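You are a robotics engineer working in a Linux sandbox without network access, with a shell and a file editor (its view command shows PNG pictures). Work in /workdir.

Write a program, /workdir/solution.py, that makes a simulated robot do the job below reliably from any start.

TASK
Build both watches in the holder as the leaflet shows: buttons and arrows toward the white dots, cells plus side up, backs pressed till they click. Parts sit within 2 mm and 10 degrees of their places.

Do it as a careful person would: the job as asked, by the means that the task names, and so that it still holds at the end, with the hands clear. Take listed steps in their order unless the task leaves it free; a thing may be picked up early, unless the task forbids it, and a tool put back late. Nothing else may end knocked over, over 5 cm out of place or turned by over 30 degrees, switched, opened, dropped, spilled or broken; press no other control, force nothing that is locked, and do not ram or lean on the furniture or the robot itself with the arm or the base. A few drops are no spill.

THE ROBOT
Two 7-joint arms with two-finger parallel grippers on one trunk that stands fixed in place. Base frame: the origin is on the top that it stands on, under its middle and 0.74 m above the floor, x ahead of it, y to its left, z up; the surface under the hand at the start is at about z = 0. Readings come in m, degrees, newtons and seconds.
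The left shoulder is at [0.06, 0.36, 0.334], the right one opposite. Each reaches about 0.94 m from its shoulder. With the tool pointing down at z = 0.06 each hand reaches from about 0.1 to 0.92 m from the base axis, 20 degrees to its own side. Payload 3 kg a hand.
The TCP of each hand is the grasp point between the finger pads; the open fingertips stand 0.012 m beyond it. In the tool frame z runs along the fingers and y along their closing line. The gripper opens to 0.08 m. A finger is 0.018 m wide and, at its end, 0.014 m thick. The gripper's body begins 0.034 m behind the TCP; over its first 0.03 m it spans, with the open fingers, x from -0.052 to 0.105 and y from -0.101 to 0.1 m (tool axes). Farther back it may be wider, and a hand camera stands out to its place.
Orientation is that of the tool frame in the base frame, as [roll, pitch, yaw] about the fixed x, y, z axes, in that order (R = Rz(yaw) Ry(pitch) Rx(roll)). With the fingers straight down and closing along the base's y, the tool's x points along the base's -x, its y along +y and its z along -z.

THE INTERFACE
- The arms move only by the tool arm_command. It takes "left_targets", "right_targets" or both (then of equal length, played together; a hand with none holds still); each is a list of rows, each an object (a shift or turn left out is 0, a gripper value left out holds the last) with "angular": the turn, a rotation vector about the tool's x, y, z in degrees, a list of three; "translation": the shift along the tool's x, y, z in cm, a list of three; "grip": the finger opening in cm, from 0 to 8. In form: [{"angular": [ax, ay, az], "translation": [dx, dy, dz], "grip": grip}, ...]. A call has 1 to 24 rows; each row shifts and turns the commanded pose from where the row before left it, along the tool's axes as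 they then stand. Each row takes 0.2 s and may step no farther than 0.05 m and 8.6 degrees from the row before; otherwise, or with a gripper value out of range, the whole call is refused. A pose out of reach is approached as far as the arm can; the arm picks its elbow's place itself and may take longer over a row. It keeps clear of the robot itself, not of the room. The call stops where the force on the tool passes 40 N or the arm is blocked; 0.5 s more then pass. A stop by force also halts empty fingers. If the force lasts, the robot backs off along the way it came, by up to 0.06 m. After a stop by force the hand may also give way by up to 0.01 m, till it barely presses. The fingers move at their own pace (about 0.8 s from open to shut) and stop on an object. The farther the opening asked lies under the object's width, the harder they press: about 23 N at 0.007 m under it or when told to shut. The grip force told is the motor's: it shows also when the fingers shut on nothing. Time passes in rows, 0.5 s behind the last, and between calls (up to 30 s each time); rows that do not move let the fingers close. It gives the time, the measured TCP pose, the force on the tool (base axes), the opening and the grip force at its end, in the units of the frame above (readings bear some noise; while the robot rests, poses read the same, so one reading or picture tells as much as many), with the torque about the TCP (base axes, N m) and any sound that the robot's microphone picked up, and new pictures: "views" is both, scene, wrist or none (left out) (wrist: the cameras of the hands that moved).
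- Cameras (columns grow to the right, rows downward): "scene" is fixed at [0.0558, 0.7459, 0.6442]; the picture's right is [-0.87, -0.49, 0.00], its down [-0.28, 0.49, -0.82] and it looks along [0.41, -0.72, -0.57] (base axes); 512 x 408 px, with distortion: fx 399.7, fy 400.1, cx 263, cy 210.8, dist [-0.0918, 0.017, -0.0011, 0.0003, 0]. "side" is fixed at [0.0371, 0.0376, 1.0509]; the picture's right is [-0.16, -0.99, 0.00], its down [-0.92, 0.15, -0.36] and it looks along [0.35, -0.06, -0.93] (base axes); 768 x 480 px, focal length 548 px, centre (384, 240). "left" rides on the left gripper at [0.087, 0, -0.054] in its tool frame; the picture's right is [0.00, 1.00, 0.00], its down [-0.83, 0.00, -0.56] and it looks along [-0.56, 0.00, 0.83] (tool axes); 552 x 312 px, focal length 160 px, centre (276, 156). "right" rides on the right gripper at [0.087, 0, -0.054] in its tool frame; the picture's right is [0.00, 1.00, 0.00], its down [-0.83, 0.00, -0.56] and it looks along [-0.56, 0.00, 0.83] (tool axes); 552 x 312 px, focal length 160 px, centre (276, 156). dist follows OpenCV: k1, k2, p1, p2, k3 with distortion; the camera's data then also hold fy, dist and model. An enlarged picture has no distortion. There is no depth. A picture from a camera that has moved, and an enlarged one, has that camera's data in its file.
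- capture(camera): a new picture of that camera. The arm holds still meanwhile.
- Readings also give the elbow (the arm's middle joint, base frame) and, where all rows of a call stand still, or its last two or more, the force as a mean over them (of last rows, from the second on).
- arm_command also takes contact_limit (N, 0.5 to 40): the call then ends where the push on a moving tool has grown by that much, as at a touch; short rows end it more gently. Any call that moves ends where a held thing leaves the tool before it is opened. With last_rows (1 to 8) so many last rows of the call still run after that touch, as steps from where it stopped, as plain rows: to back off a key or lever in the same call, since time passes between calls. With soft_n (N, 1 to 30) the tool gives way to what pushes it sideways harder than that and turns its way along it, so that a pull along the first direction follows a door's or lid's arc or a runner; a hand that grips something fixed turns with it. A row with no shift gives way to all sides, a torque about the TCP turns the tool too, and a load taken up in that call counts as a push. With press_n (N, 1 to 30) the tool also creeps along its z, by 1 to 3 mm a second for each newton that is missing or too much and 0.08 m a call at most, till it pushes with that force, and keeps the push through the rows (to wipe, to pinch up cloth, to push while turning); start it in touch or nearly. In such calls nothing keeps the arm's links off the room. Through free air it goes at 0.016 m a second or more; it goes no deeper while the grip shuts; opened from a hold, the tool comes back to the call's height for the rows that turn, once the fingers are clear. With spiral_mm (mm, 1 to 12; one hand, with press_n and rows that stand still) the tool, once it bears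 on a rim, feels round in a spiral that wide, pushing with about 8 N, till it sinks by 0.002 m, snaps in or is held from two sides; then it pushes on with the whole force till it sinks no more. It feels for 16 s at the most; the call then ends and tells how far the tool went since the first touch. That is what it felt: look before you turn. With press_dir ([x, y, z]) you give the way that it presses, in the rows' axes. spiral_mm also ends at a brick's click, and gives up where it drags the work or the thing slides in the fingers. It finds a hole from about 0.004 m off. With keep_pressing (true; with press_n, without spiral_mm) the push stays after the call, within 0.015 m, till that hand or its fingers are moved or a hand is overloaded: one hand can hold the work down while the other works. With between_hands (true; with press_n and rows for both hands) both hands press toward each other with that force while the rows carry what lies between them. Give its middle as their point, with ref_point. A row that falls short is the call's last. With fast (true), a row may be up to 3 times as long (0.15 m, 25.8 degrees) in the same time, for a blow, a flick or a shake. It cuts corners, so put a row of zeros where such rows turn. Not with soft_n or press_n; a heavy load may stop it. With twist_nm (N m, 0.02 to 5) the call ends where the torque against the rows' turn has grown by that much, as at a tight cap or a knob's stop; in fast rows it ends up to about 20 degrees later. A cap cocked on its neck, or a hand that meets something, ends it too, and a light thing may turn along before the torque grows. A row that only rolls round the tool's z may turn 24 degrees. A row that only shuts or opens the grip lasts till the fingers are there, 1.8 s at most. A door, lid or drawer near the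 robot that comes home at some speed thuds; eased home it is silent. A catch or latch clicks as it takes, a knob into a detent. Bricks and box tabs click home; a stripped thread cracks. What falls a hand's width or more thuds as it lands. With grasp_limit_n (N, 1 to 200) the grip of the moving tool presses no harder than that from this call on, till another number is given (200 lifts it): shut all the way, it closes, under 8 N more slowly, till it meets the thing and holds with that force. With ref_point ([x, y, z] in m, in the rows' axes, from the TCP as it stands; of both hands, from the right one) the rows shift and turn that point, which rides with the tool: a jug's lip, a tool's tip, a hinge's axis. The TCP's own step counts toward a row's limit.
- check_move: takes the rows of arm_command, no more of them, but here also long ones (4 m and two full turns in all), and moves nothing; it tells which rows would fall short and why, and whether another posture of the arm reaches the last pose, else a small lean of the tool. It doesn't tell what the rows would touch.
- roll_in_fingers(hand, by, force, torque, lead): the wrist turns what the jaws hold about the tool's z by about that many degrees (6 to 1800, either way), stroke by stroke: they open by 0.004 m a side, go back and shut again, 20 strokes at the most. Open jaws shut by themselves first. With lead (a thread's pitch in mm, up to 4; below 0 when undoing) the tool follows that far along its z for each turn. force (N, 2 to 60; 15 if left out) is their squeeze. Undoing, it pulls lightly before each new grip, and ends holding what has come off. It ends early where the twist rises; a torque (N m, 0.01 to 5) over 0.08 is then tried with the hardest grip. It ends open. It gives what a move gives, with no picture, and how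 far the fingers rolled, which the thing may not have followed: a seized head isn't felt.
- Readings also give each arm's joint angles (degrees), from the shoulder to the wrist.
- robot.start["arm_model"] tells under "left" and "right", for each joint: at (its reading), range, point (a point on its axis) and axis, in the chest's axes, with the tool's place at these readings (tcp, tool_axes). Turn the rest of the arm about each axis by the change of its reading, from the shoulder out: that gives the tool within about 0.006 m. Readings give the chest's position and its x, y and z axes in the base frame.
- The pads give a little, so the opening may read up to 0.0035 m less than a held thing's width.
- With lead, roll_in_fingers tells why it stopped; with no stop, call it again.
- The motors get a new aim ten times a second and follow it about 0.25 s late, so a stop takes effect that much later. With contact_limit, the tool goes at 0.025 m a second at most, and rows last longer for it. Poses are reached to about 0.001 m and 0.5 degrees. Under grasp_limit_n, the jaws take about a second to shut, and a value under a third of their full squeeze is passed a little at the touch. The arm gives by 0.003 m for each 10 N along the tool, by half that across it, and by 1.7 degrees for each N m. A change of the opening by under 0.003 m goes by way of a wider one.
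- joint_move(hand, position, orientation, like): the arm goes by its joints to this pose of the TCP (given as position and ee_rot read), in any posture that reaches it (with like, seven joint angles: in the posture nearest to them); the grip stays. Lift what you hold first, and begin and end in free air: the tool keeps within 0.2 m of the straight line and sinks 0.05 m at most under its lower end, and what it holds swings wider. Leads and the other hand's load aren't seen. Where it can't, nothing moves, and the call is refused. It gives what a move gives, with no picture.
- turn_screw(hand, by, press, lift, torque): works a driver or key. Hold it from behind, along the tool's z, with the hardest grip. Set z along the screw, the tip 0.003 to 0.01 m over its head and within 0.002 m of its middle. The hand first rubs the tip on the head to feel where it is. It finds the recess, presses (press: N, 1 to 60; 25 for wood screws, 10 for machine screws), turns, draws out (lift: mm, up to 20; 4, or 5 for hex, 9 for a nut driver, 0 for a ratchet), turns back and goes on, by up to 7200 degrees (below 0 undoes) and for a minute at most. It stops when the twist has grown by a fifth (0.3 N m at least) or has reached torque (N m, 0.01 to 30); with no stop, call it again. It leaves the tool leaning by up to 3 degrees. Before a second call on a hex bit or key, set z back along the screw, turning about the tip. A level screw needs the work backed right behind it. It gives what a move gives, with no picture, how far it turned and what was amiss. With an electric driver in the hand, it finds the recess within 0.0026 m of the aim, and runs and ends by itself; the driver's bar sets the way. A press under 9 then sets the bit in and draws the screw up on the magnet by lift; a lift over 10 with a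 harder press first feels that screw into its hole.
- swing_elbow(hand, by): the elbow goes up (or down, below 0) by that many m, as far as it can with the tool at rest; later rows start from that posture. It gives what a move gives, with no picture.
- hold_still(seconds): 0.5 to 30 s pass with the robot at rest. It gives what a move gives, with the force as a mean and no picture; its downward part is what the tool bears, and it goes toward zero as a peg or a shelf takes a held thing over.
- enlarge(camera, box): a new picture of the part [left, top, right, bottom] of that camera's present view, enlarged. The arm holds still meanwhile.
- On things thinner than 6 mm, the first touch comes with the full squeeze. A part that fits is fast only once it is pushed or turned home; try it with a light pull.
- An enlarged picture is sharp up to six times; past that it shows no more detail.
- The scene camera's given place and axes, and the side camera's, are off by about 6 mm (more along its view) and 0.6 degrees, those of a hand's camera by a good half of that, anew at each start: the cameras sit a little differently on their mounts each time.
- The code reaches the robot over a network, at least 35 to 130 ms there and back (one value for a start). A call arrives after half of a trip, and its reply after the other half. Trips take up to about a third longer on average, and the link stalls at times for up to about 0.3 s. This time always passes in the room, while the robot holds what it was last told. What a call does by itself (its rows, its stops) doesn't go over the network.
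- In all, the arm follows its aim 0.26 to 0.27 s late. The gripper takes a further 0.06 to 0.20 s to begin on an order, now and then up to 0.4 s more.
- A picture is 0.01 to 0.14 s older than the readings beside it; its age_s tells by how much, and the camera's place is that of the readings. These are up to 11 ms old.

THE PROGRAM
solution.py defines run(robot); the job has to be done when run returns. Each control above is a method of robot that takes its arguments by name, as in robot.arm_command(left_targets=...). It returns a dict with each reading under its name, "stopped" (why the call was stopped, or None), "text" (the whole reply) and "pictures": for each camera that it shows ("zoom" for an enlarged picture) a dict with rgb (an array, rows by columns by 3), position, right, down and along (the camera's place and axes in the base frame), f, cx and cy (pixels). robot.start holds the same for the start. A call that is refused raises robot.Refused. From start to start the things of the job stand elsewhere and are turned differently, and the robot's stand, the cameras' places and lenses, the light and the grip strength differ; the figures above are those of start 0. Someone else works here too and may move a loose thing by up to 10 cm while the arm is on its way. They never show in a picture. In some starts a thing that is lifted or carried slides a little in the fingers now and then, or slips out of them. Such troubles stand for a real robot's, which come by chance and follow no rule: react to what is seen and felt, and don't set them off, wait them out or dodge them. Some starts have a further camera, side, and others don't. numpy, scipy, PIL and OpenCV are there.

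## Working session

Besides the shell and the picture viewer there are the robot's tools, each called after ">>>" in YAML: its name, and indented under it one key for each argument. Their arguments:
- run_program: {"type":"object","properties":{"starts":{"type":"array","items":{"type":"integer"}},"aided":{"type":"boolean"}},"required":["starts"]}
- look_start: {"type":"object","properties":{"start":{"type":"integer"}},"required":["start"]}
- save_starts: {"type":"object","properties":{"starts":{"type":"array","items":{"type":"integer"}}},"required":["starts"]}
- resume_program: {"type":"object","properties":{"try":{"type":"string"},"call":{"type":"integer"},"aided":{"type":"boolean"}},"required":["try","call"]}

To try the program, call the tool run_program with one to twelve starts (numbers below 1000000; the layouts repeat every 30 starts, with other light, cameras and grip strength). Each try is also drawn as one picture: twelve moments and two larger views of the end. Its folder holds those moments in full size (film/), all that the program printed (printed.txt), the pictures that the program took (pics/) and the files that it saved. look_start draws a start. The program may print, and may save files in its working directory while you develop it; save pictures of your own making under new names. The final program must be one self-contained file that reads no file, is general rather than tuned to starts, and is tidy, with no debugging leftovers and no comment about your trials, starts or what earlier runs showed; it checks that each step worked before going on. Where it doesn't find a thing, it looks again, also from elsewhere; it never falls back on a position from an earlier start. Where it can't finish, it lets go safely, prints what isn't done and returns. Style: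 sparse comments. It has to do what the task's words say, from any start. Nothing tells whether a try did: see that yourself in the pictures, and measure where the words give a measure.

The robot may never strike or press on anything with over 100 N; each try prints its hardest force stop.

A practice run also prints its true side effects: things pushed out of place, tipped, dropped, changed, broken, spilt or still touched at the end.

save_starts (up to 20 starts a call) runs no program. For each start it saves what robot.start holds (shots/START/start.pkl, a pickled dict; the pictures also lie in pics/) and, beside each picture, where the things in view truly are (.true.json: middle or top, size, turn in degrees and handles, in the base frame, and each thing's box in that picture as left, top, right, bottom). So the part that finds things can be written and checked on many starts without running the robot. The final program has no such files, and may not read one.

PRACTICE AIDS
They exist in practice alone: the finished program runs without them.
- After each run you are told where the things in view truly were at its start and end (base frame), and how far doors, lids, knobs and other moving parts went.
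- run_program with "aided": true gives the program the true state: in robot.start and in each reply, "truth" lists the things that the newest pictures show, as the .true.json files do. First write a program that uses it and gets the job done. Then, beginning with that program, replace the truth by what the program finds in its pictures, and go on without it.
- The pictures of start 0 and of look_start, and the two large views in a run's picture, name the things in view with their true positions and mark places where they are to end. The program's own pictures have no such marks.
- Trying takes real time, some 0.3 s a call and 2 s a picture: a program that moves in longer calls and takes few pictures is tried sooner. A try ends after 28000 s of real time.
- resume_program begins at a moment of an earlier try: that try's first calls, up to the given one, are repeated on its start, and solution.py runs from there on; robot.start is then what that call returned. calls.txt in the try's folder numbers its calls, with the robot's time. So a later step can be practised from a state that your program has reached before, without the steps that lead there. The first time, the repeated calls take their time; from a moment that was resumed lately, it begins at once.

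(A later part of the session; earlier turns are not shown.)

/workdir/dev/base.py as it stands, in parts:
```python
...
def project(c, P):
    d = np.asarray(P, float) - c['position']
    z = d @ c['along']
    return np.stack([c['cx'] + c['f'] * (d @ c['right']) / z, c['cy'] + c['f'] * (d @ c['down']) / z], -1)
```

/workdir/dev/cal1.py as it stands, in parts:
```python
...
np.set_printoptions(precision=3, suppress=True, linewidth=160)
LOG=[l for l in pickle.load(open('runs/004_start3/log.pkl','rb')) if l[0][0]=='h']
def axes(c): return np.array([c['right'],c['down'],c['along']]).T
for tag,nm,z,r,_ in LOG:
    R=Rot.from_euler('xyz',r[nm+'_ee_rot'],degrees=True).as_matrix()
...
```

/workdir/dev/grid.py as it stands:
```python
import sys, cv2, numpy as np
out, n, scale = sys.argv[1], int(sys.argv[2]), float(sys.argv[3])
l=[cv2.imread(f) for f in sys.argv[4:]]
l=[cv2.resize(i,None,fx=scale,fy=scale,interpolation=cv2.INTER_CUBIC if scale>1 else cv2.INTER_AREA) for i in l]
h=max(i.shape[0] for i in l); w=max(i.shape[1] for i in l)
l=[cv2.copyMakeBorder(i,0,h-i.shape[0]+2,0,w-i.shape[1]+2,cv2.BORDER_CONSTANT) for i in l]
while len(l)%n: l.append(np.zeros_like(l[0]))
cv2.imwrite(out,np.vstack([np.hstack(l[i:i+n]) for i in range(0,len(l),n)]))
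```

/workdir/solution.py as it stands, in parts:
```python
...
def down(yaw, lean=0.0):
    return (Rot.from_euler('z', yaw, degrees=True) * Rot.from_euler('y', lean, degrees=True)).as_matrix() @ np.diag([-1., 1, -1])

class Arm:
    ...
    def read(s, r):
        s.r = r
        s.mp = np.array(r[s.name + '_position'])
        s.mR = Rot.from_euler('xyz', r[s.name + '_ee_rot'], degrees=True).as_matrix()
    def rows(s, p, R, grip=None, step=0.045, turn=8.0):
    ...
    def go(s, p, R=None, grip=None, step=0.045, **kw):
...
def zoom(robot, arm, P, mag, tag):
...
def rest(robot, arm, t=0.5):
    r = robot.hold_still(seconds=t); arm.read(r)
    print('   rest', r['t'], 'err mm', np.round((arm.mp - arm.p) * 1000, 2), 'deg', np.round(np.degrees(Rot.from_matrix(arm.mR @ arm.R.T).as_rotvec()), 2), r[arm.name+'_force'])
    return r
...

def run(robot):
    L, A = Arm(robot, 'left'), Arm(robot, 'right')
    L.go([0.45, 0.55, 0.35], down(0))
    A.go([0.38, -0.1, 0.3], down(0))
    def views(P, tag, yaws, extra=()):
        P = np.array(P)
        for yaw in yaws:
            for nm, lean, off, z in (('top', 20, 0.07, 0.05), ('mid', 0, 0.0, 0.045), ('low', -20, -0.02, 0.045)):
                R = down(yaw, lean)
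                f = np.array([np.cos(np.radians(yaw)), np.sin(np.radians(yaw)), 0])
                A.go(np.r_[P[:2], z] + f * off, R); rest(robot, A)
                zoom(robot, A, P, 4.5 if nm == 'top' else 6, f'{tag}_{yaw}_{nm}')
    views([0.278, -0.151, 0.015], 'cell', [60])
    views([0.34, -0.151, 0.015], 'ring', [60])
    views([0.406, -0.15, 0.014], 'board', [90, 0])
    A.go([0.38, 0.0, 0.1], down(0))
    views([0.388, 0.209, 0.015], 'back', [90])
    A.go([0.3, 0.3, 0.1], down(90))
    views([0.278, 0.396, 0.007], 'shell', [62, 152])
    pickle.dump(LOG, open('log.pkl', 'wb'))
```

>>> run_program:
  starts: [3]
  aided: true

```text
start 3: the program ran to its end; ended at 76 s after 67 calls; force stops 0; side effects: none; picture: runs/005_start3/film.png
truly, at the start (base frame, m): twin case holder middle [0.368, 0.017, 0.013], turned -111.0 degrees; teal watch shell middle [0.278, 0.396, 0.007], turned 62.0 degrees; green display board middle [0.406, -0.15, 0.014], turned -65.0 degrees; white spacer ring middle [0.34, -0.151, 0.015], turned -90.0 degrees; coin cell middle [0.278, -0.151, 0.015], turned -90.0 degrees; orange watch shell middle [0.425, 0.369, 0.007], turned 82.0 degrees; green display board middle [0.406, -0.218, 0.014], turned -110.0 degrees; white spacer ring middle [0.34, -0.219, 0.015], turned -90.0 degrees; coin cell middle [0.278, -0.219, 0.015], turned -50.0 degrees; steel back cover middle [0.388, 0.209, 0.015], turned -90.0 degrees; steel back cover middle [0.292, 0.209, 0.015], turned -90.0 degrees; watch leaflet middle [0.624, 0.05, 0.133], turned -82.0 degrees; movement tray middle [0.34, -0.185, 0.006], turned -90.0 degrees; case tray middle [0.34, 0.245, 0.006], turned -90.0 degrees
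truly, at the end (base frame, m): twin case holder middle [0.368, 0.017, 0.013], turned -111.0 degrees; teal watch shell middle [0.278, 0.396, 0.007], turned 62.0 degrees; green display board middle [0.406, -0.15, 0.014], turned -65.0 degrees; white spacer ring middle [0.34, -0.151, 0.015], turned -90.0 degrees; coin cell middle [0.278, -0.151, 0.015], turned -90.0 degrees; orange watch shell middle [0.425, 0.369, 0.007], turned 82.0 degrees; green display board middle [0.406, -0.218, 0.014], turned -110.0 degrees; white spacer ring middle [0.34, -0.219, 0.015], turned -90.0 degrees; coin cell middle [0.278, -0.219, 0.015], turned -50.0 degrees; steel back cover middle [0.388, 0.209, 0.015], turned -90.0 degrees; steel back cover middle [0.292, 0.209, 0.015], turned -90.0 degrees; case tray middle [0.34, 0.245, 0.006], turned -90.0 degrees; watch leaflet middle [0.624, 0.05, 0.133], turned -82.0 degrees
3] None [0.2, -0.5, 0.1] [-44.7, 39.7, 65.0, 153.2, -111.4, 41.2, 116.5]
   rest 44.6 err mm [-0.4  0.4 -0.1] deg [-0.  -0.2 -0.1] [-0.6, 0.0, -0.9]
right go [0.38 0.   0.1 ] err mm [-0.5  0.7  0.3] deg [ 0.   0.1 -0. ] None [-0.3, 0.4, 0.8] [-28.4, 50.3, 73.1, 135.1, -68.2, 52.5, 93.0]
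right go [0.388 0.279 0.05 ] err mm [-1.  -0.9  0.8] deg [-0.1   0.19  0.33] None [0.9, 0.0, 0.6] [39.6, 81.3, 61.0, 49.6, -66.0, 94.5, -6.8]
   rest 50.8 err mm [-0.7 -0.7  1.2] deg [-0.    0.09  0.27] [-0.3, 0.5, 0.8]
right go [0.388 0.209 0.045] err mm [-0.5  0.5  0.4] deg [-0.1 -0.3  0. ] None [-0.7, -0.3, 0.1] [7.8, 73.4, 66.1, 95.7, -74.7, 65.6, 6.8]
   rest 53.5 err mm [-0.3  0.   0.2] deg [-0.1 -0.1  0. ] [-0.1, 0.5, -0.4]
right go [0.388 0.189 0.045] err mm [-1.1 -0.3 -0.3] deg [ 0.1  -0.28 -0.1 ] None [-0.6, 0.2, 0.5] [-5.6, 75.4, 65.3, 109.7, -88.6, 42.6, 12.5]
   rest 56.1 err mm [-0.9 -0.3 -0.5] deg [ 0.   -0.09 -0.03] [1.4, 0.5, -0.2]
right go [0.3 0.3 0.1] err mm [-0.4 -0.8  0.1] deg [-0.2  0.3 -0.1] None [-0.9, 0.4, 0.3] [22.8, 73.0, 69.5, 84.9, -70.0, 72.3, 11.5]
right go [0.3109 0.4578 0.05  ] err mm [ -7.16 -86.51  28.3 ] deg [10.89 -2.65 15.33] None [0.4, 0.9, 0.2] [55.5, 85.5, 63.0, 30.2, -62.0, 89.6, 4.7]
   rest 60.5 err mm [ -6.86 -86.51  28.4 ] deg [10.89 -2.65 15.33] [0.9, 0.0, 0.1]
right go [0.278 0.396 0.045] err mm [ 11.3 -91.5  14. ] deg [10.73 -2.81 15.36] None [0.4, 0.1, 0.1] [20.1, 73.4, 64.2, 92.7, -78.0, 54.3, 30.4]
   rest 63.5 err mm [ 11.1 -91.3  14.1] deg [10.76 -2.71 15.37] [-0.2, 0.2, -0.1]
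right go [0.2686 0.3783 0.045 ] err mm [ 15.99 -92.94  10.  ] deg [10.73 -2.81 15.02] None [-0.5, 0.1, 0.3] [13.8, 70.0, 58.4, 104.3, -103.9, 31.2, 52.3]
   rest 66.1 err mm [ 15.89 -92.84   9.8 ] deg [10.67 -2.68 15.16] [0.2, 0.4, 1.1]
right go [0.2162 0.4289 0.05  ] err mm [  14.51 -115.46   14.2 ] deg [17.13  1.45  2.1 ] None [-0.1, -0.1, -0.5] [31.7, 65.1, 58.5, 94.8, -84.7, 59.9, -28.9]
   rest 70.5 err mm [  14.51 -115.36   14.3 ] deg [17.18  1.52  1.99] [-1.3, 0.0, -1.0]
right go [0.278 0.396 0.045] err mm [  15.5 -109.2    3.6] deg [17.3   1.4   2.01] None [-1.0, -0.8, 0.1] [14.6, 73.7, 62.8, 98.8, -80.5, 44.5, -45.5]
   rest 73.2 err mm [  15.8 -109.     3.6] deg [17.3   1.42  2.1 ] [-0.2, 0.7, 0.5]
right go [0.2957 0.3866 0.045 ] err mm [  15.54 -108.91   -0.4 ] deg [17.31  1.38  2.26] None [-0.7, 0.1, -0.4] [5.1, 86.3, 68.5, 98.1, -67.8, 40.6, -67.5]
   rest 75.7 err mm [  15.54 -108.81   -0.5 ] deg [17.28  1.27  2.18] [0.3, -0.7, 0.0]
```

```bash
cd /workdir/runs/005_start3; python3 /workdir/dev/grid.py /workdir/view/a.png 3 1.2 z_cell*{top,mid,low}.png z_ring*{top,mid,low}.png z_board_90*{top,mid,low}.png z_board_0*{top,mid,low}.png z_back*{top,mid,low}.png
```

```text
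(no output)
```

View /workdir/view/a.png

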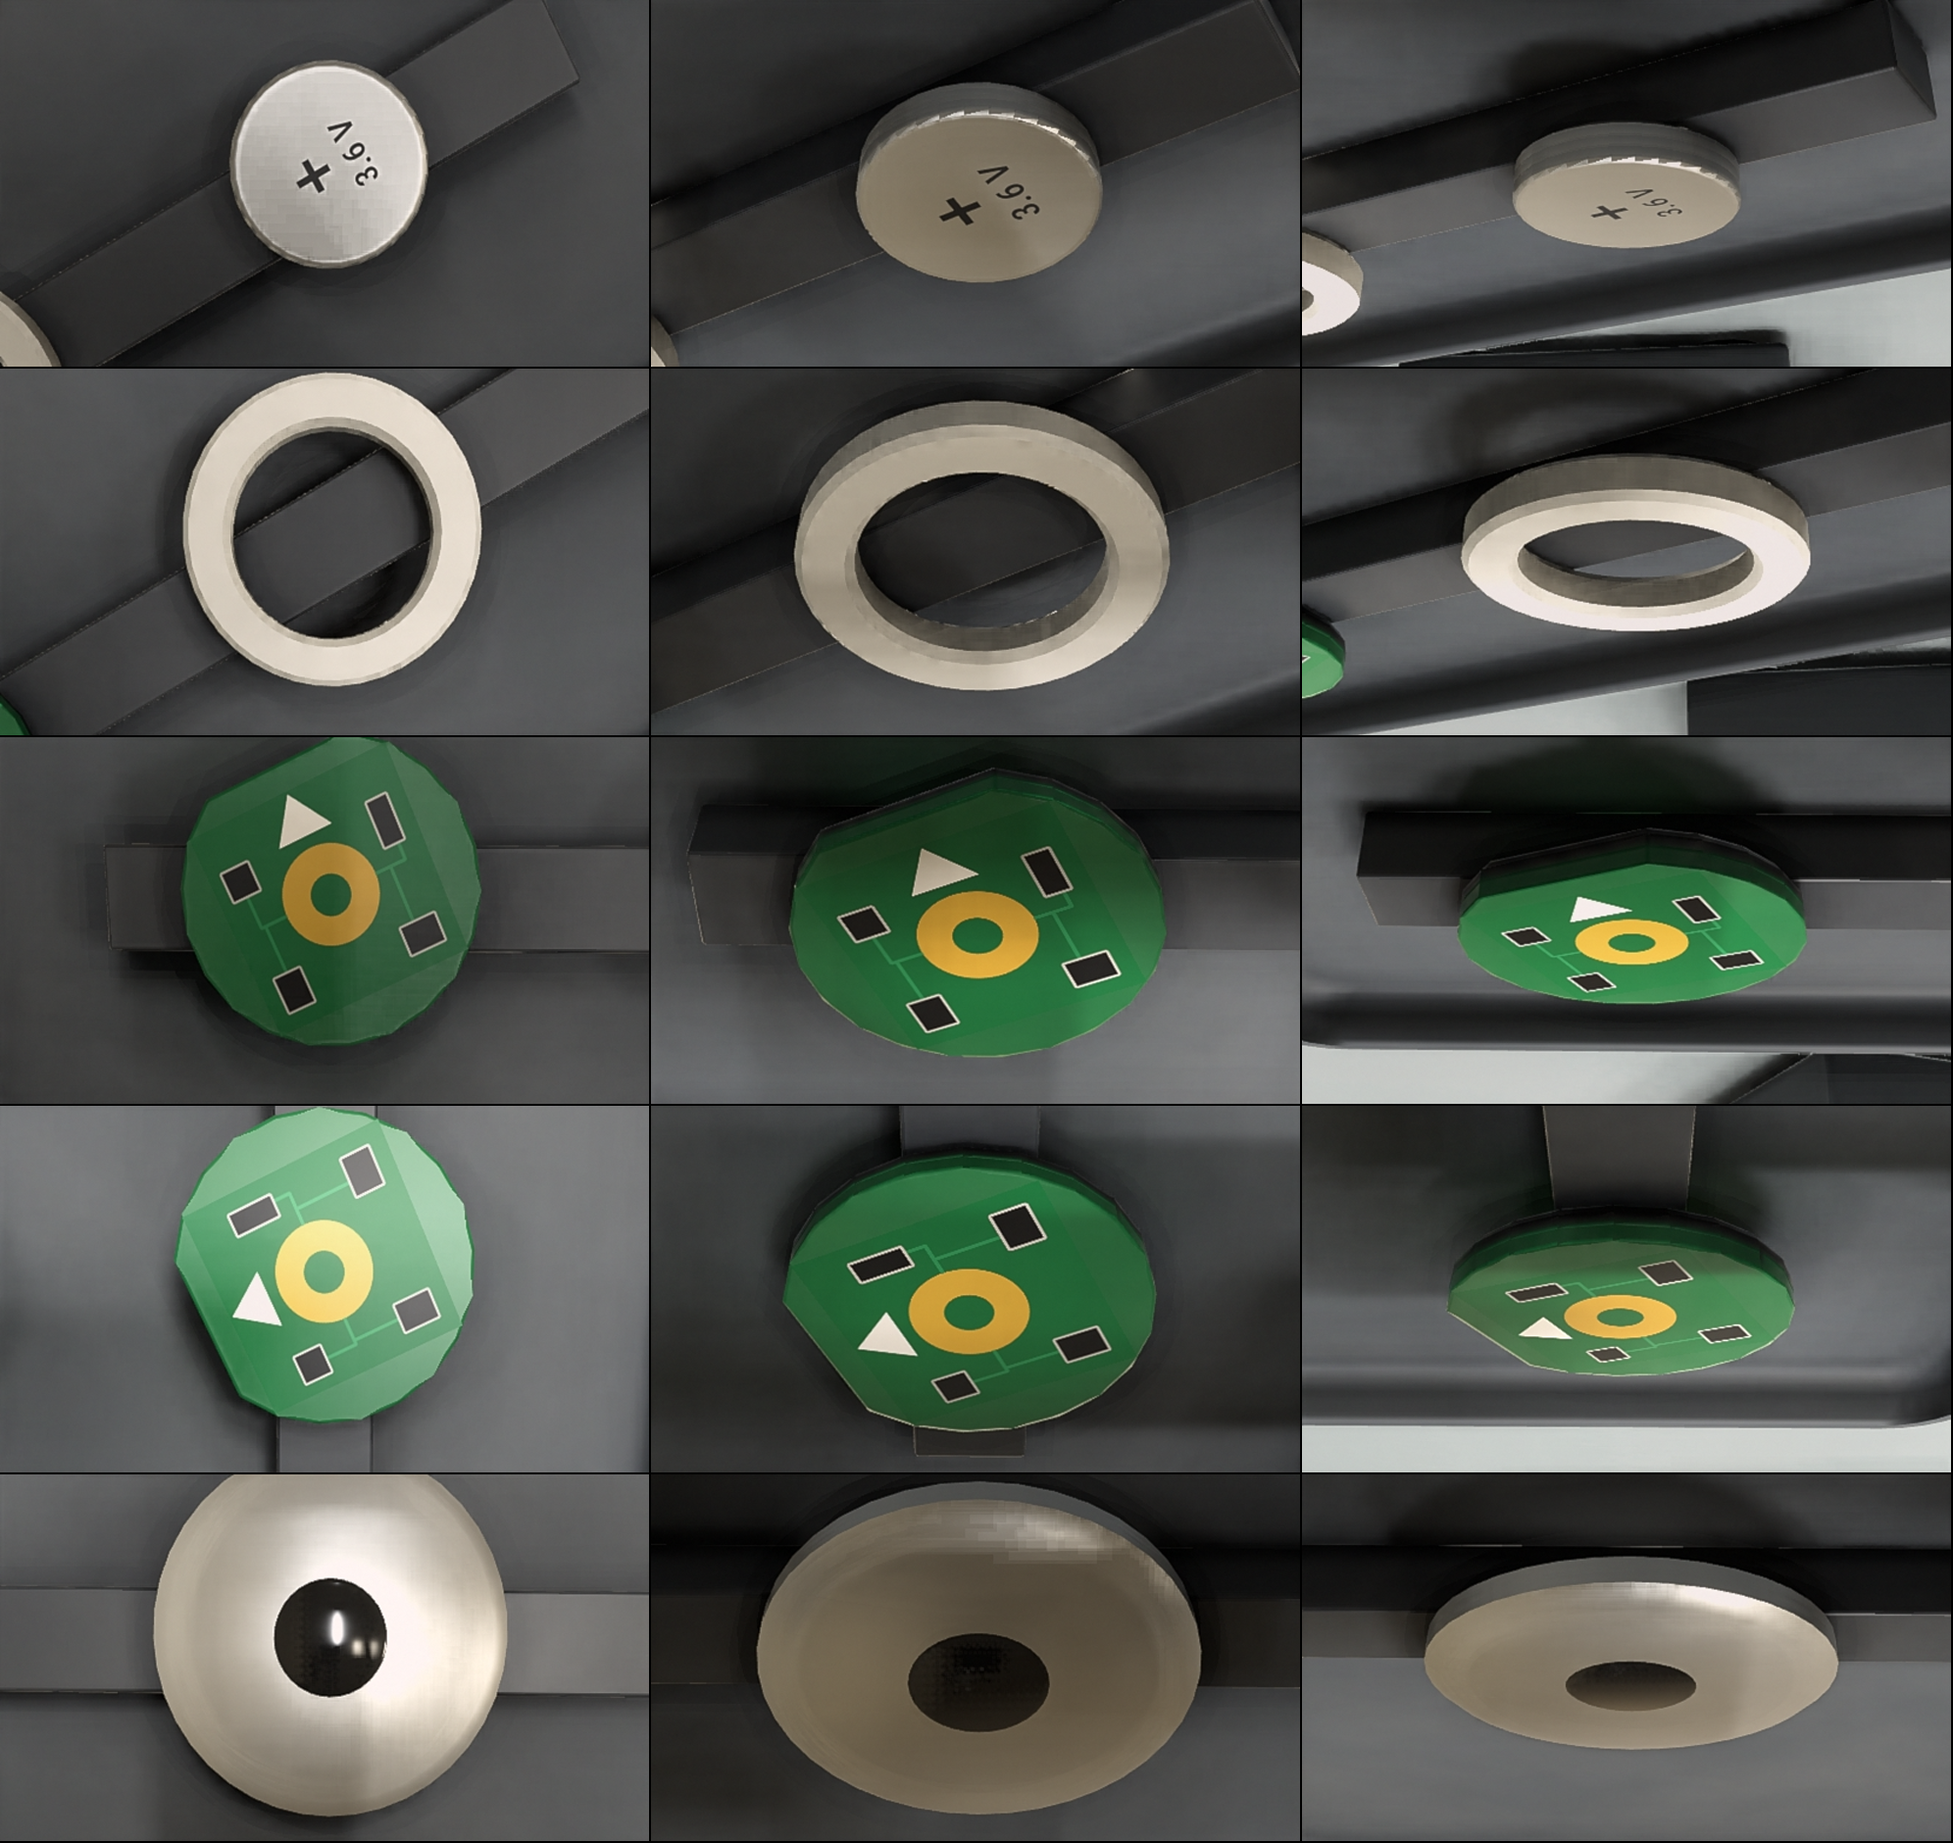

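```bash
cd /workdir; cat > dev/meas.py <<'E'
import sys; sys.path.insert(0,'dev')
from base import *
from scipy.ndimage import map_coordinates, gaussian_filter1d
from scipy.signal import find_peaks
np.set_printoptions(precision=2, suppress=True, linewidth=160)
LOG={l[0]:l for l in pickle.load(open('runs/005_start3/log.pkl','rb'))}
def axes(c): return np.array([c['right'],c['down'],c['along']]).T
m=np.r_[np.array([-0.501,0.913,4.736])/1000,np.radians([-0.024,0.057,-0.41])]
def fix(c):
    A=axes(c); u,_,vt=np.linalg.svd(A); A=u@vt
    A2=A@Rot.from_rotvec(m[3:6]).as_matrix()
    return dict(c,position=c['position']+A@m[:3],right=A2[:,0],down=A2[:,1],along=A2[:,2])
def samp(c,P):
    q=project(c,P); return np.stack([map_coordinates(c['rgb'][...,k].astype(float),[q[...,1],q[...,0]],order=1,mode='nearest') for k in range(3)],-1)
def peaks(s,pr):
    g=np.linalg.norm(gaussian_filter1d(pr,3,axis=0,order=1),axis=1)
    k,_=find_peaks(g,height=.35,prominence=.25); return ' '.join(f'{s[i]*1000:.2f}({g[i]:.1f})' for i in k)
from scipy.optimize import minimize
out=[]
for tag,C,R,rr in (('cell_60',[.278,-.151,.017],.0122,(.011,.013)),('ring_60',[.34,-.151,.017],.0185,(.012,.019)),('board_90',[.406,-.15,.016],.0185,(.002,.0065)),('board_0',[.406,-.15,.016],.0185,(.002,.0065)),('back_90',[.388,.209,.018],.022,(.006,.008))):
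    c=fix(LOG[tag+'_top'][2]); C=np.array(C)
    a=np.linspace(0,2*np.pi,180,endpoint=False); e=np.c_[np.cos(a),np.sin(a),0*a]
    s=np.arange(*rr,.00005)
    def sharp(d):
        pr=samp(c,C+np.r_[d/1000,0]+s[:,None,None]*e).mean((1,2)); return -np.sum(np.diff(pr)**2)
    d=min((minimize(sharp,x0,method='Nelder-Mead',options=dict(initial_simplex=np.array(x0)+[[0,0],[.5,0],[0,.5]])) for x0 in ([0,0],[-1,0],[1,0],[0,1],[0,-1])),key=lambda r:r.fun).x
    C=C+np.r_[d/1000,0]; print(tag,C*1000)
    s=np.arange(.001,.025,.00005)
    print('  radial',peaks(s,np.median(samp(c,C+s[:,None,None]*e),1)))
    g=np.arange(-.025,.025,.0001); X,Y=np.meshgrid(g,g); out.append(samp(c,C+np.stack([-Y,-X,0*X],-1)))
    for v in ('mid','low'):
        c=fix(LOG[tag+'_'+v][2]); u=c['position']-C; a0=np.arctan2(u[1],u[0])
        a=a0+np.linspace(-.15,.15,11); e=np.c_[np.cos(a),np.sin(a),0*a]
        s=np.arange(.008,.021,.00003)
        print('  ',v,'near wall z',peaks(s,samp(c,C*[1,1,0]+R*e+s[:,None,None]*np.array([0,0,1])).mean(1)))
        s=np.arange(-.028,.028,.0001)
        print('  ',v,'top plane',peaks(s,samp(c,C+s[:,None,None]*e[4:7]).mean(1)))
cv2.imwrite('view/a.png',np.hstack(out[2:4])[...,::-1])
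E
python3 dev/meas.py
```

```text
cell_60 [ 278.14 -150.31   17.  ]
  radial 2.65(0.5) 3.45(0.8) 4.30(0.6) 5.10(1.0) 5.85(1.4) 10.90(3.1) 11.45(23.6) 12.10(12.8) 15.50(0.6)
   mid near wall z 8.51(0.4) 12.41(9.6) 13.22(0.8) 13.85(0.4) 14.72(0.8) 16.64(10.7) 17.00(9.1) 17.33(6.5) 17.90(0.6)
   mid top plane -25.60(0.4) -15.90(0.5) -14.40(0.8) -11.40(12.1) -10.20(0.6) -6.10(0.6) -0.20(17.5) 0.70(17.4) 2.10(0.7) 4.50(2.0) 5.20(2.3) 7.20(0.5) 11.90(14.5) 12.70(20.5) 14.20(0.4) 16.20(14.8) 18.50(1.9) 21.00(1.6)
   low near wall z 10.61(0.4) 12.92(9.9) 13.22(0.6) 13.73(0.7) 14.33(0.9) 14.93(0.7) 15.47(1.1) 16.13(0.9) 16.73(11.6) 17.33(13.4) 17.66(0.6) 20.12(4.2) 20.45(3.3) 20.90(1.8)
   low top plane -18.90(2.6) -16.30(0.5) -14.40(0.6) -12.10(15.2) -9.00(0.4) -5.30(0.4) -2.60(0.5) -0.90(15.8) -0.10(15.3) 0.80(0.7) 2.00(0.4) 3.80(6.8) 4.50(6.6) 11.50(17.0) 12.60(25.4) 14.20(1.5) 15.60(1.3) 16.80(1.1) 17.90(1.1) 19.10(1.1) 20.60(11.9) 24.80(0.8) 27.50(0.4)
ring_60 [ 340.18 -150.34   17.  ]
  radial 6.05(0.5) 8.35(2.7) 10.60(2.2) 12.40(22.9) 13.45(8.6) 17.65(5.3) 18.35(26.9)
   mid near wall z 8.18(0.7) 9.50(0.8) 12.50(13.6) 12.89(0.7) 15.50(0.8) 15.92(11.4) 16.28(0.9) 16.85(0.5) 17.63(1.7)
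   mid top plane -20.70(0.6) -17.50(25.7) -13.30(7.6) -11.10(14.6) -9.70(1.9) -8.10(1.6) -7.40(4.8) -5.80(1.0) -3.10(1.9) -1.60(3.0) -1.00(0.6) 12.20(3.6) 13.70(33.8) 17.10(0.6) 17.90(2.7) 18.60(1.2) 19.40(13.8) 22.10(19.7) 24.20(2.5)
   low near wall z 8.72(1.2) 9.29(1.2) 9.92(0.8) 10.43(0.6) 12.14(7.7) 12.56(6.7) 15.95(16.6) 16.28(0.9) 16.58(0.4) 17.15(7.1) 18.74(0.8) 19.10(28.1) 19.43(1.0) 20.09(0.4)
   low top plane -25.20(0.6) -22.50(1.1) -17.30(31.4) -12.90(2.8) -9.30(25.2) -5.70(1.1) -3.10(0.9) -2.10(4.3) -0.60(10.0) 2.30(0.6) 5.40(5.9) 13.90(29.7) 18.20(7.4) 20.70(17.0) 27.10(9.3)
board_90 [ 405.78 -150.19   16.  ]
  radial 2.50(15.4) 6.00(15.4) 7.55(1.4) 10.30(0.6) 13.05(0.9) 16.85(0.6) 17.65(0.7) 18.20(3.5) 21.75(0.4)
   mid near wall z 10.58(0.5) 12.83(0.9) 13.34(0.5) 13.88(0.7) 14.27(0.8) 15.83(0.5) 16.31(0.7)
   mid top plane -21.70(0.5) -18.00(7.5) -14.30(1.3) -6.10(24.3) -2.50(24.3) -0.50(0.7) 2.50(20.3) 6.00(19.2) 7.90(5.9) 8.60(6.5) 14.30(0.7) 17.50(1.2) 19.40(2.2) 20.60(2.3) 23.00(1.2)
   low near wall z 9.83(0.5) 10.55(2.5) 10.79(3.8) 12.29(1.9) 12.56(0.5) 13.10(0.6) 14.42(0.6) 16.13(4.2) 16.82(2.5) 20.09(4.6) 20.51(5.4) 20.90(3.6)
   low top plane -25.80(1.5) -21.70(1.1) -18.90(17.5) -18.00(4.6) -15.00(1.3) -6.50(22.3) -3.00(23.1) 2.00(23.2) 5.70(22.9) 7.50(6.2) 8.20(6.4) 14.00(0.8) 17.60(9.1) 21.00(1.4) 24.10(0.7) 25.00(2.2) 27.60(1.7)
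board_0 [ 406.33 -150.7    16.  ]
  radial 2.50(16.6) 6.00(16.8) 7.45(1.4) 10.35(1.8) 13.10(0.7) 14.50(0.7) 16.65(0.7) 17.15(0.6) 18.00(11.6)
   mid near wall z 12.11(2.5) 14.03(3.7) 14.36(2.4) 15.89(4.9) 16.49(0.6)
   mid top plane -25.20(1.2) -23.10(1.1) -22.40(5.5) -18.50(15.9) -17.90(12.3) -14.40(0.8) -13.00(11.1) -12.30(15.5) -10.00(9.7) -8.50(10.1) -6.00(20.6) -2.40(21.6) 2.50(22.7) 6.10(23.2) 8.50(4.1) 9.20(4.2) 14.30(2.5) 18.70(11.1) 20.30(5.5) 21.70(6.3) 24.40(1.1)
   low near wall z 10.19(0.8) 11.60(0.8) 12.29(1.4) 14.03(3.2) 14.33(2.1) 15.80(2.9) 16.13(3.1) 18.17(1.2) 18.44(1.3) 18.71(1.9) 19.22(2.7) 20.75(0.5)
   low top plane -26.70(0.4) -25.20(0.8) -20.80(2.2) -18.50(10.4) -17.80(10.2) -14.40(0.9) -13.10(11.6) -12.30(18.8) -9.70(12.9) -8.50(12.4) -6.10(17.7) -2.50(17.8) 2.50(20.0) 6.10(20.9) 8.40(3.7) 9.10(4.1) 11.00(1.6) 14.30(0.9) 15.30(0.4) 18.80(6.4) 21.80(1.6) 22.60(3.8) 25.70(1.5) 27.00(1.5)
back_90 [387.9  209.82  18.  ]
  radial 1.20(4.8) 2.45(0.9) 6.00(0.5) 6.85(41.3) 8.70(1.0) 11.45(1.3) 13.60(0.9) 15.05(1.2) 16.85(0.4) 20.00(1.4) 21.55(14.5) 23.45(0.5)
   mid near wall z 13.04(9.6) 13.43(0.4) 15.65(3.4) 16.28(0.7) 17.33(1.3) 17.78(1.1) 19.04(0.8) 19.67(0.4)
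   mid top plane -19.00(11.2) -15.40(1.3) -14.10(0.7) -9.10(0.4) -5.80(12.7) -2.80(0.8) -0.50(0.7) 1.00(0.5) 1.80(0.9) 2.60(2.1) 5.10(0.6) 6.10(1.6) 7.90(13.2) 12.50(0.4) 17.80(4.0) 19.20(3.2) 20.50(0.9) 21.10(2.0) 22.20(3.3) 23.80(4.4) 25.80(13.0)
   low near wall z 11.06(0.7) 11.75(0.5) 12.11(2.8) 12.41(7.1) 13.34(14.8) 15.98(17.4) 16.28(1.0) 16.55(1.4) 16.91(1.1) 17.39(1.7) 17.75(1.9) 18.83(0.8)
   low top plane -19.40(1.0) -18.40(9.7) -17.30(1.3) -11.20(0.8) -9.60(0.5) -5.50(7.4) 2.30(1.2) 4.30(0.9) 5.90(0.7) 6.70(0.4) 7.40(1.0) 8.30(21.9) 10.30(0.5) 12.10(0.5) 18.20(0.6) 20.20(0.9) 22.60(2.6) 24.10(2.1) 24.90(2.4) 26.10(18.5)[ WARN:0@8.790] global loadsave.cpp:1063 imwrite_ Unsupported depth image for selected encoder is fallbacked to CV_8U.
```

View /workdir/view/a.png

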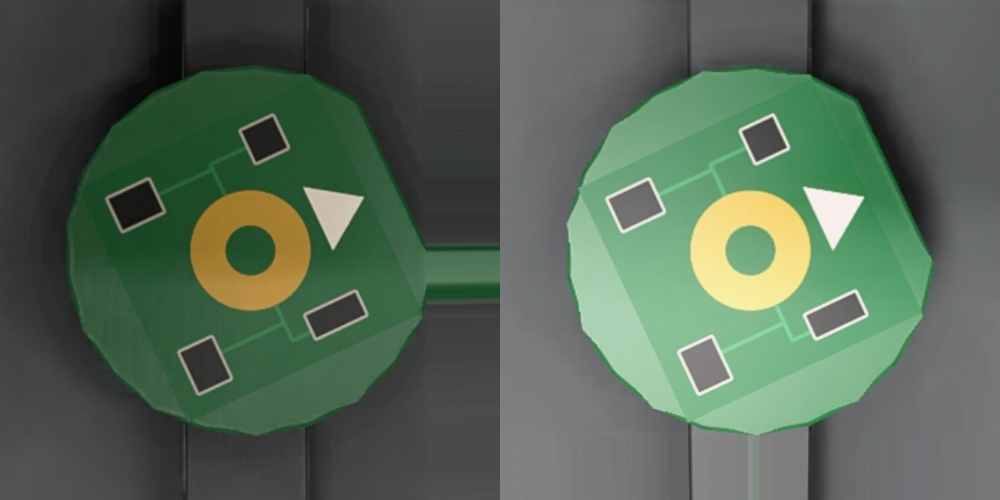

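```bash
cd /workdir; python3 - <<'E'
s=open('/workdir/solution.py').read()
s=s[:s.index('def run(robot)')]+'''
def chk(robot, arm, poses):
    p, R = arm.p, arm.R; rows = []
    for q, S in poses:
        rows.append(dict(translation=(R.T @ (np.array(q) - p) * 100).tolist(), angular=np.degrees(Rot.from_matrix(R.T @ S).as_rotvec()).tolist()))
        p, R = np.array(q), S
    r = robot.check_move(**{arm.name + '_targets': rows})
    print('CHECK', arm.name, poses[-1][0], {k: v for k, v in r.items() if k not in ('truth', 'text')}, '|', r['text'])
def run(robot):
    L, A = Arm(robot, 'left'), Arm(robot, 'right')
    A.go([0.42, -0.45, 0.3], down(0))
    L.go([0.4, 0.15, 0.3], down(0))
    H = np.array([0.368, 0.017, 0.018])
    for k, (yaw, back, z, lean) in enumerate([(0, .04, .12, 0), (-60, .0, .08, 0), (-120, .04, .12, 0), (-120, 0.0, .08, 0), (40, .04, .1, 0), (0, 0.06, 0.2, 0)]):
        R = down(yaw, lean)
        L.go(np.array([H[0], H[1], z]) - R[:, 0] * [1, 1, 0] * back, R); rest(robot, L, 0.5)
        r = zoom(robot, L, H, 1.6, f'h{k:02d}')
    def views(A, P, tag, yaws):
        P = np.array(P)
        for yaw in yaws:
            for nm, lean, off, z in (('top', 20, 0.07, 0.06), ('mid', 0, 0.0, 0.045), ('low', -15, -0.02, 0.04)):
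                R = down(yaw, lean)
                f = np.array([np.cos(np.radians(yaw)), np.sin(np.radians(yaw)), 0])
                A.go(np.r_[P[:2], z] + f * off, R); rest(robot, A)
                zoom(robot, A, P, 3.2 if nm == 'top' else 5, f'{tag}_{yaw}_{nm}')
    L.go([0.42, 0.369, 0.15], down(0))
    views(L, [0.425, 0.369, 0.007], 'shell', [-8, 82, -98])
    pickle.dump(LOG, open('log.pkl', 'wb'))
    L.go([0.42, 0.3, 0.15], down(0))
    for P in ([0.217, 0.417], [0.187, 0.336]):
        for yaw in (0, -90, -170, 90):
            chk(robot, L, [([0.42, 0.3, 0.15], down(yaw)), (P + [0.1], down(yaw)), (P + [0.02], down(yaw))])
    for x in (0.2, 0.15, 0.1, 0.05, 0.0):
        chk(robot, L, [([0.3, 0.0, 0.1], down(0)), ([x, 0, 0.1], down(0)), ([x, 0, 0.03], down(0))])
    L.go([0.35, 0.1, 0.2], down(-90))
    L.go([0.2, 0.03, 0.2], down(-170)); rest(robot, L)
    zoom(robot, L, [0.0, 0, 0.05], 1.5, 'stand0')
    L.go([0.25, -0.15, 0.14], down(-200)); rest(robot, L)
    zoom(robot, L, [0.0, 0, 0.05], 1.5, 'stand1')
    pickle.dump(LOG, open('log.pkl', 'wb'))
'''
open('/workdir/solution.py','w').write(s)
E
```

```text
(no output)
```

>>> run_program:
  starts: [3]

```text
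start 3: the program ran to its end; ended at 73 s after 69 calls; force stops 0; side effects: none; picture: runs/006_start3/film.png
truly, at the start (base frame, m): twin case holder middle [0.368, 0.017, 0.013], turned -111.0 degrees; teal watch shell middle [0.278, 0.396, 0.007], turned 62.0 degrees; green display board middle [0.406, -0.15, 0.014], turned -65.0 degrees; white spacer ring middle [0.34, -0.151, 0.015], turned -90.0 degrees; coin cell middle [0.278, -0.151, 0.015], turned -90.0 degrees; orange watch shell middle [0.425, 0.369, 0.007], turned 82.0 degrees; green display board middle [0.406, -0.218, 0.014], turned -110.0 degrees; white spacer ring middle [0.34, -0.219, 0.015], turned -90.0 degrees; coin cell middle [0.278, -0.219, 0.015], turned -50.0 degrees; steel back cover middle [0.388, 0.209, 0.015], turned -90.0 degrees; steel back cover middle [0.292, 0.209, 0.015], turned -90.0 degrees; watch leaflet middle [0.624, 0.05, 0.133], turned -82.0 degrees; movement tray middle [0.34, -0.185, 0.006], turned -90.0 degrees; case tray middle [0.34, 0.245, 0.006], turned -90.0 degrees
truly, at the end (base frame, m): twin case holder middle [0.368, 0.017, 0.013], turned -111.0 degrees; teal watch shell middle [0.278, 0.396, 0.007], turned 62.0 degrees; green display board middle [0.406, -0.15, 0.014], turned -65.0 degrees; white spacer ring middle [0.34, -0.151, 0.015], turned -90.0 degrees; coin cell middle [0.278, -0.151, 0.015], turned -90.0 degrees; orange watch shell middle [0.425, 0.369, 0.007], turned 82.0 degrees; green display board middle [0.406, -0.218, 0.014], turned -110.0 degrees; white spacer ring middle [0.34, -0.219, 0.015], turned -90.0 degrees; coin cell middle [0.278, -0.219, 0.015], turned -50.0 degrees; steel back cover middle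 [0.388, 0.209, 0.015], turned -90.0 degrees; steel back cover middle [0.292, 0.209, 0.015], turned -90.0 degrees; movement tray middle [0.34, -0.185, 0.006], turned -90.0 degrees; watch leaflet middle [0.624, 0.05, 0.133], turned -82.0 degrees; case tray middle [0.34, 0.245, 0.006], turned -90.0 degrees
'row 2, 3 (row 2: joint 4 at its end (1 is at the shoulder); short by 0.137 m and 0.0 degrees; no clear posture reaches the last pose from here)', 'pictures': {}} | left hand would fall short: row 2, 3 (row 2: joint 4 at its end (1 is at the shoulder); short by 0.137 m and 0.0 degrees; no clear posture reaches the last pose from here)
CHECK left [0.2, 0, 0.03] {'stopped': None, 'every row is in reach': '', 'pictures': {}} | every row is in reach
CHECK left [0.15, 0, 0.03] {'stopped': None, 'every row is in reach': '', 'pictures': {}} | every row is in reach
CHECK left [0.1, 0, 0.03] {'stopped': None, 'left hand would fall short': "row 2, 3 (row 2: the arm would meet the robot's body; short by 0.014 m and 0.0 degrees; no clear posture reaches the last pose from here; it does with the tool turned by [-21.0, 21.0, 0.0] degrees about the base axes)", 'pictures': {}} | left hand would fall short: row 2, 3 (row 2: the arm would meet the robot's body; short by 0.014 m and 0.0 degrees; no clear posture reaches the last pose from here; it does with the tool turned by [-21.0, 21.0, 0.0] degrees about the base axes)
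CHECK left [0.05, 0, 0.03] {'stopped': None, 'left hand would fall short': "row 2, 3 (row 2: the arm would meet the robot's body; short by 0.064 m and 0.0 degrees; no clear posture reaches the last pose from here)", 'pictures': {}} | left hand would fall short: row 2, 3 (row 2: the arm would meet the robot's body; short by 0.064 m and 0.0 degrees; no clear posture reaches the last pose from here)
CHECK left [0.0, 0, 0.03] {'stopped': None, 'left hand would fall short': "row 2, 3 (row 2: the arm would meet the robot's body; short by 0.114 m and 0.0 degrees; no clear posture reaches the last pose from here)", 'pictures': {}} | left hand would fall short: row 2, 3 (row 2: the arm would meet the robot's body; short by 0.114 m and 0.0 degrees; no clear posture reaches the last pose from here)
left go [0.35 0.1  0.2 ] err mm [-0.1 -0.2  1. ] deg [-0.  -0.1 -0.2] None [0.2, 0.3, 0.2] [1.4, -19.2, 43.2, 156.0, 20.4, 40.0, -63.1]
left go [0.2  0.03 0.2 ] err mm [ 0.8 -0.6  0.5] deg [ 0.31 -0.05  0.  ] None [0.1, -0.3, 0.4] [32.1, -24.3, 38.6, 160.9, 22.8, 41.0, -119.5]
   rest 69.7 err mm [ 0.4 -0.2  0.5] deg [0.3  0.05 0.2 ] [0.3, 0.2, 0.9]
left go [ 0.25 -0.15  0.14] err mm [-0.2 -0.2 -1.7] deg [ 0.41 -0.04 -0.  ] None [-0.2, -0.2, -0.3] [29.2, 21.9, 39.9, 127.5, -23.1, 38.0, -114.3]
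   rest 72.8 err mm [ 0.2  0.1 -1.1] deg [ 0.15 -0.16  0.1 ] [-1.3, 0.6, -0.4]
```

```bash
cd /workdir/runs/006_start3; grep CHECK printed.txt | sed 's/{.*} |//' | head -8; python3 /workdir/dev/grid.py /workdir/view/a.png 3 1.1 z_shell_-8*{top,mid,low}.png z_shell_82*{top,mid,low}.png z_shell_-98*{top,mid,low}.png z_stand*; cd /workdir; sed 's/004_start3/006_start3/; s/for tag,nm,z,r,_ in LOG:/for tag,nm,z,r,_ in []:/' dev/cal1.py > dev/cal3.py; python3 dev/cal3.py | tail -2
```

```text
CHECK left [0.217, 0.417, 0.02]  left hand would fall short: row 2, 3 (row 2: joint 4 at its end (1 is at the shoulder); short by 0.125 m and 0.0 degrees; no clear posture reaches the last pose from here; it does with the tool turned by [-21.0, 21.0, 0.0] degrees about the base axes)
CHECK left [0.217, 0.417, 0.02]  left hand would fall short: row 2, 3 (row 2: joint 4 at its end (1 is at the shoulder); short by 0.126 m and 0.0 degrees; no clear posture reaches the last pose from here; it does with the tool turned by [0.0, 30.0, 0.0] degrees about the base axes)
CHECK left [0.217, 0.417, 0.02]  left hand would fall short: row 2, 3 (row 2: the arm would meet the robot's body; short by 0.143 m and 0.0 degrees; another posture of the arm reaches the last pose)
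CHECK left [0.217, 0.417, 0.02]  left hand would fall short: row 2, 3 (row 2: joint 4 at its end (1 is at the shoulder); short by 0.126 m and 0.0 degrees; no clear posture reaches the last pose from here; it does with the tool turned by [-21.0, 21.0, 0.0] degrees about the base axes)
CHECK left [0.187, 0.336, 0.02]  left hand would fall short: row 2, 3 (row 2: joint 4 at its end (1 is at the shoulder); short by 0.137 m and 0.0 degrees; no clear posture reaches the last pose from here)
CHECK left [0.187, 0.336, 0.02]  left hand would fall short: row 2, 3 (row 2: joint 4 at its end (1 is at the shoulder); short by 0.137 m and 0.0 degrees; no clear posture reaches the last pose from here)
CHECK left [0.187, 0.336, 0.02]  left hand would fall short: row 2, 3 (row 2: joint 4, 7 at its end (1 is at the shoulder); short by 0.138 m and 0.0 degrees; no clear posture reaches the last pose from here; it does with the tool turned by [-5.0, 30.0, 0.0] degrees about the base axes)
CHECK left [0.187, 0.336, 0.02]  left hand would fall short: row 2, 3 (row 2: joint 4 at its end (1 is at the shoulder); short by 0.137 m and 0.0 degrees; no clear posture reaches the last pose from here)
H [367.784  17.551  19.164] -111.4496377768624 [    44.975     20.915 -39823.005  25013.346] mount [ 0.083  4.054 -2.143] [-0.086 -0.136 -0.05 ] [ 0. -0. -0.] mad 0.05476644575051759
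0 0 90 [-0.037  0.015  0.014] 0.024 | 0 1 90 [-0.045  0.053 -0.007] 0.025 | 1 0 90 [-0.148 -0.011  0.024] 0.034 | 1 1 90 [-0.083  0.013 -0.024] 0.031 | 2 0 90 [-0.003  0.031  0.026] 0.03 | 2 1 90 [-0.011 -0.066 -0.034] 0.02 | 3 0 90 [ 0.059 -0.027  0.056] 0.036 | 3 1 90 [ 0.113 -0.066 -0.019] 0.031 | 4 0 90 [ 0.111 -0.004  0.02 ] 0.02 | 4 1 90 [0.111 0.075 0.024] 0.026 | 5 0 90 [ 0.003  0.01  -0.002] 0.024 | 5 1 90 [-0.072 -0.005 -0.055] 0.033 | 
```

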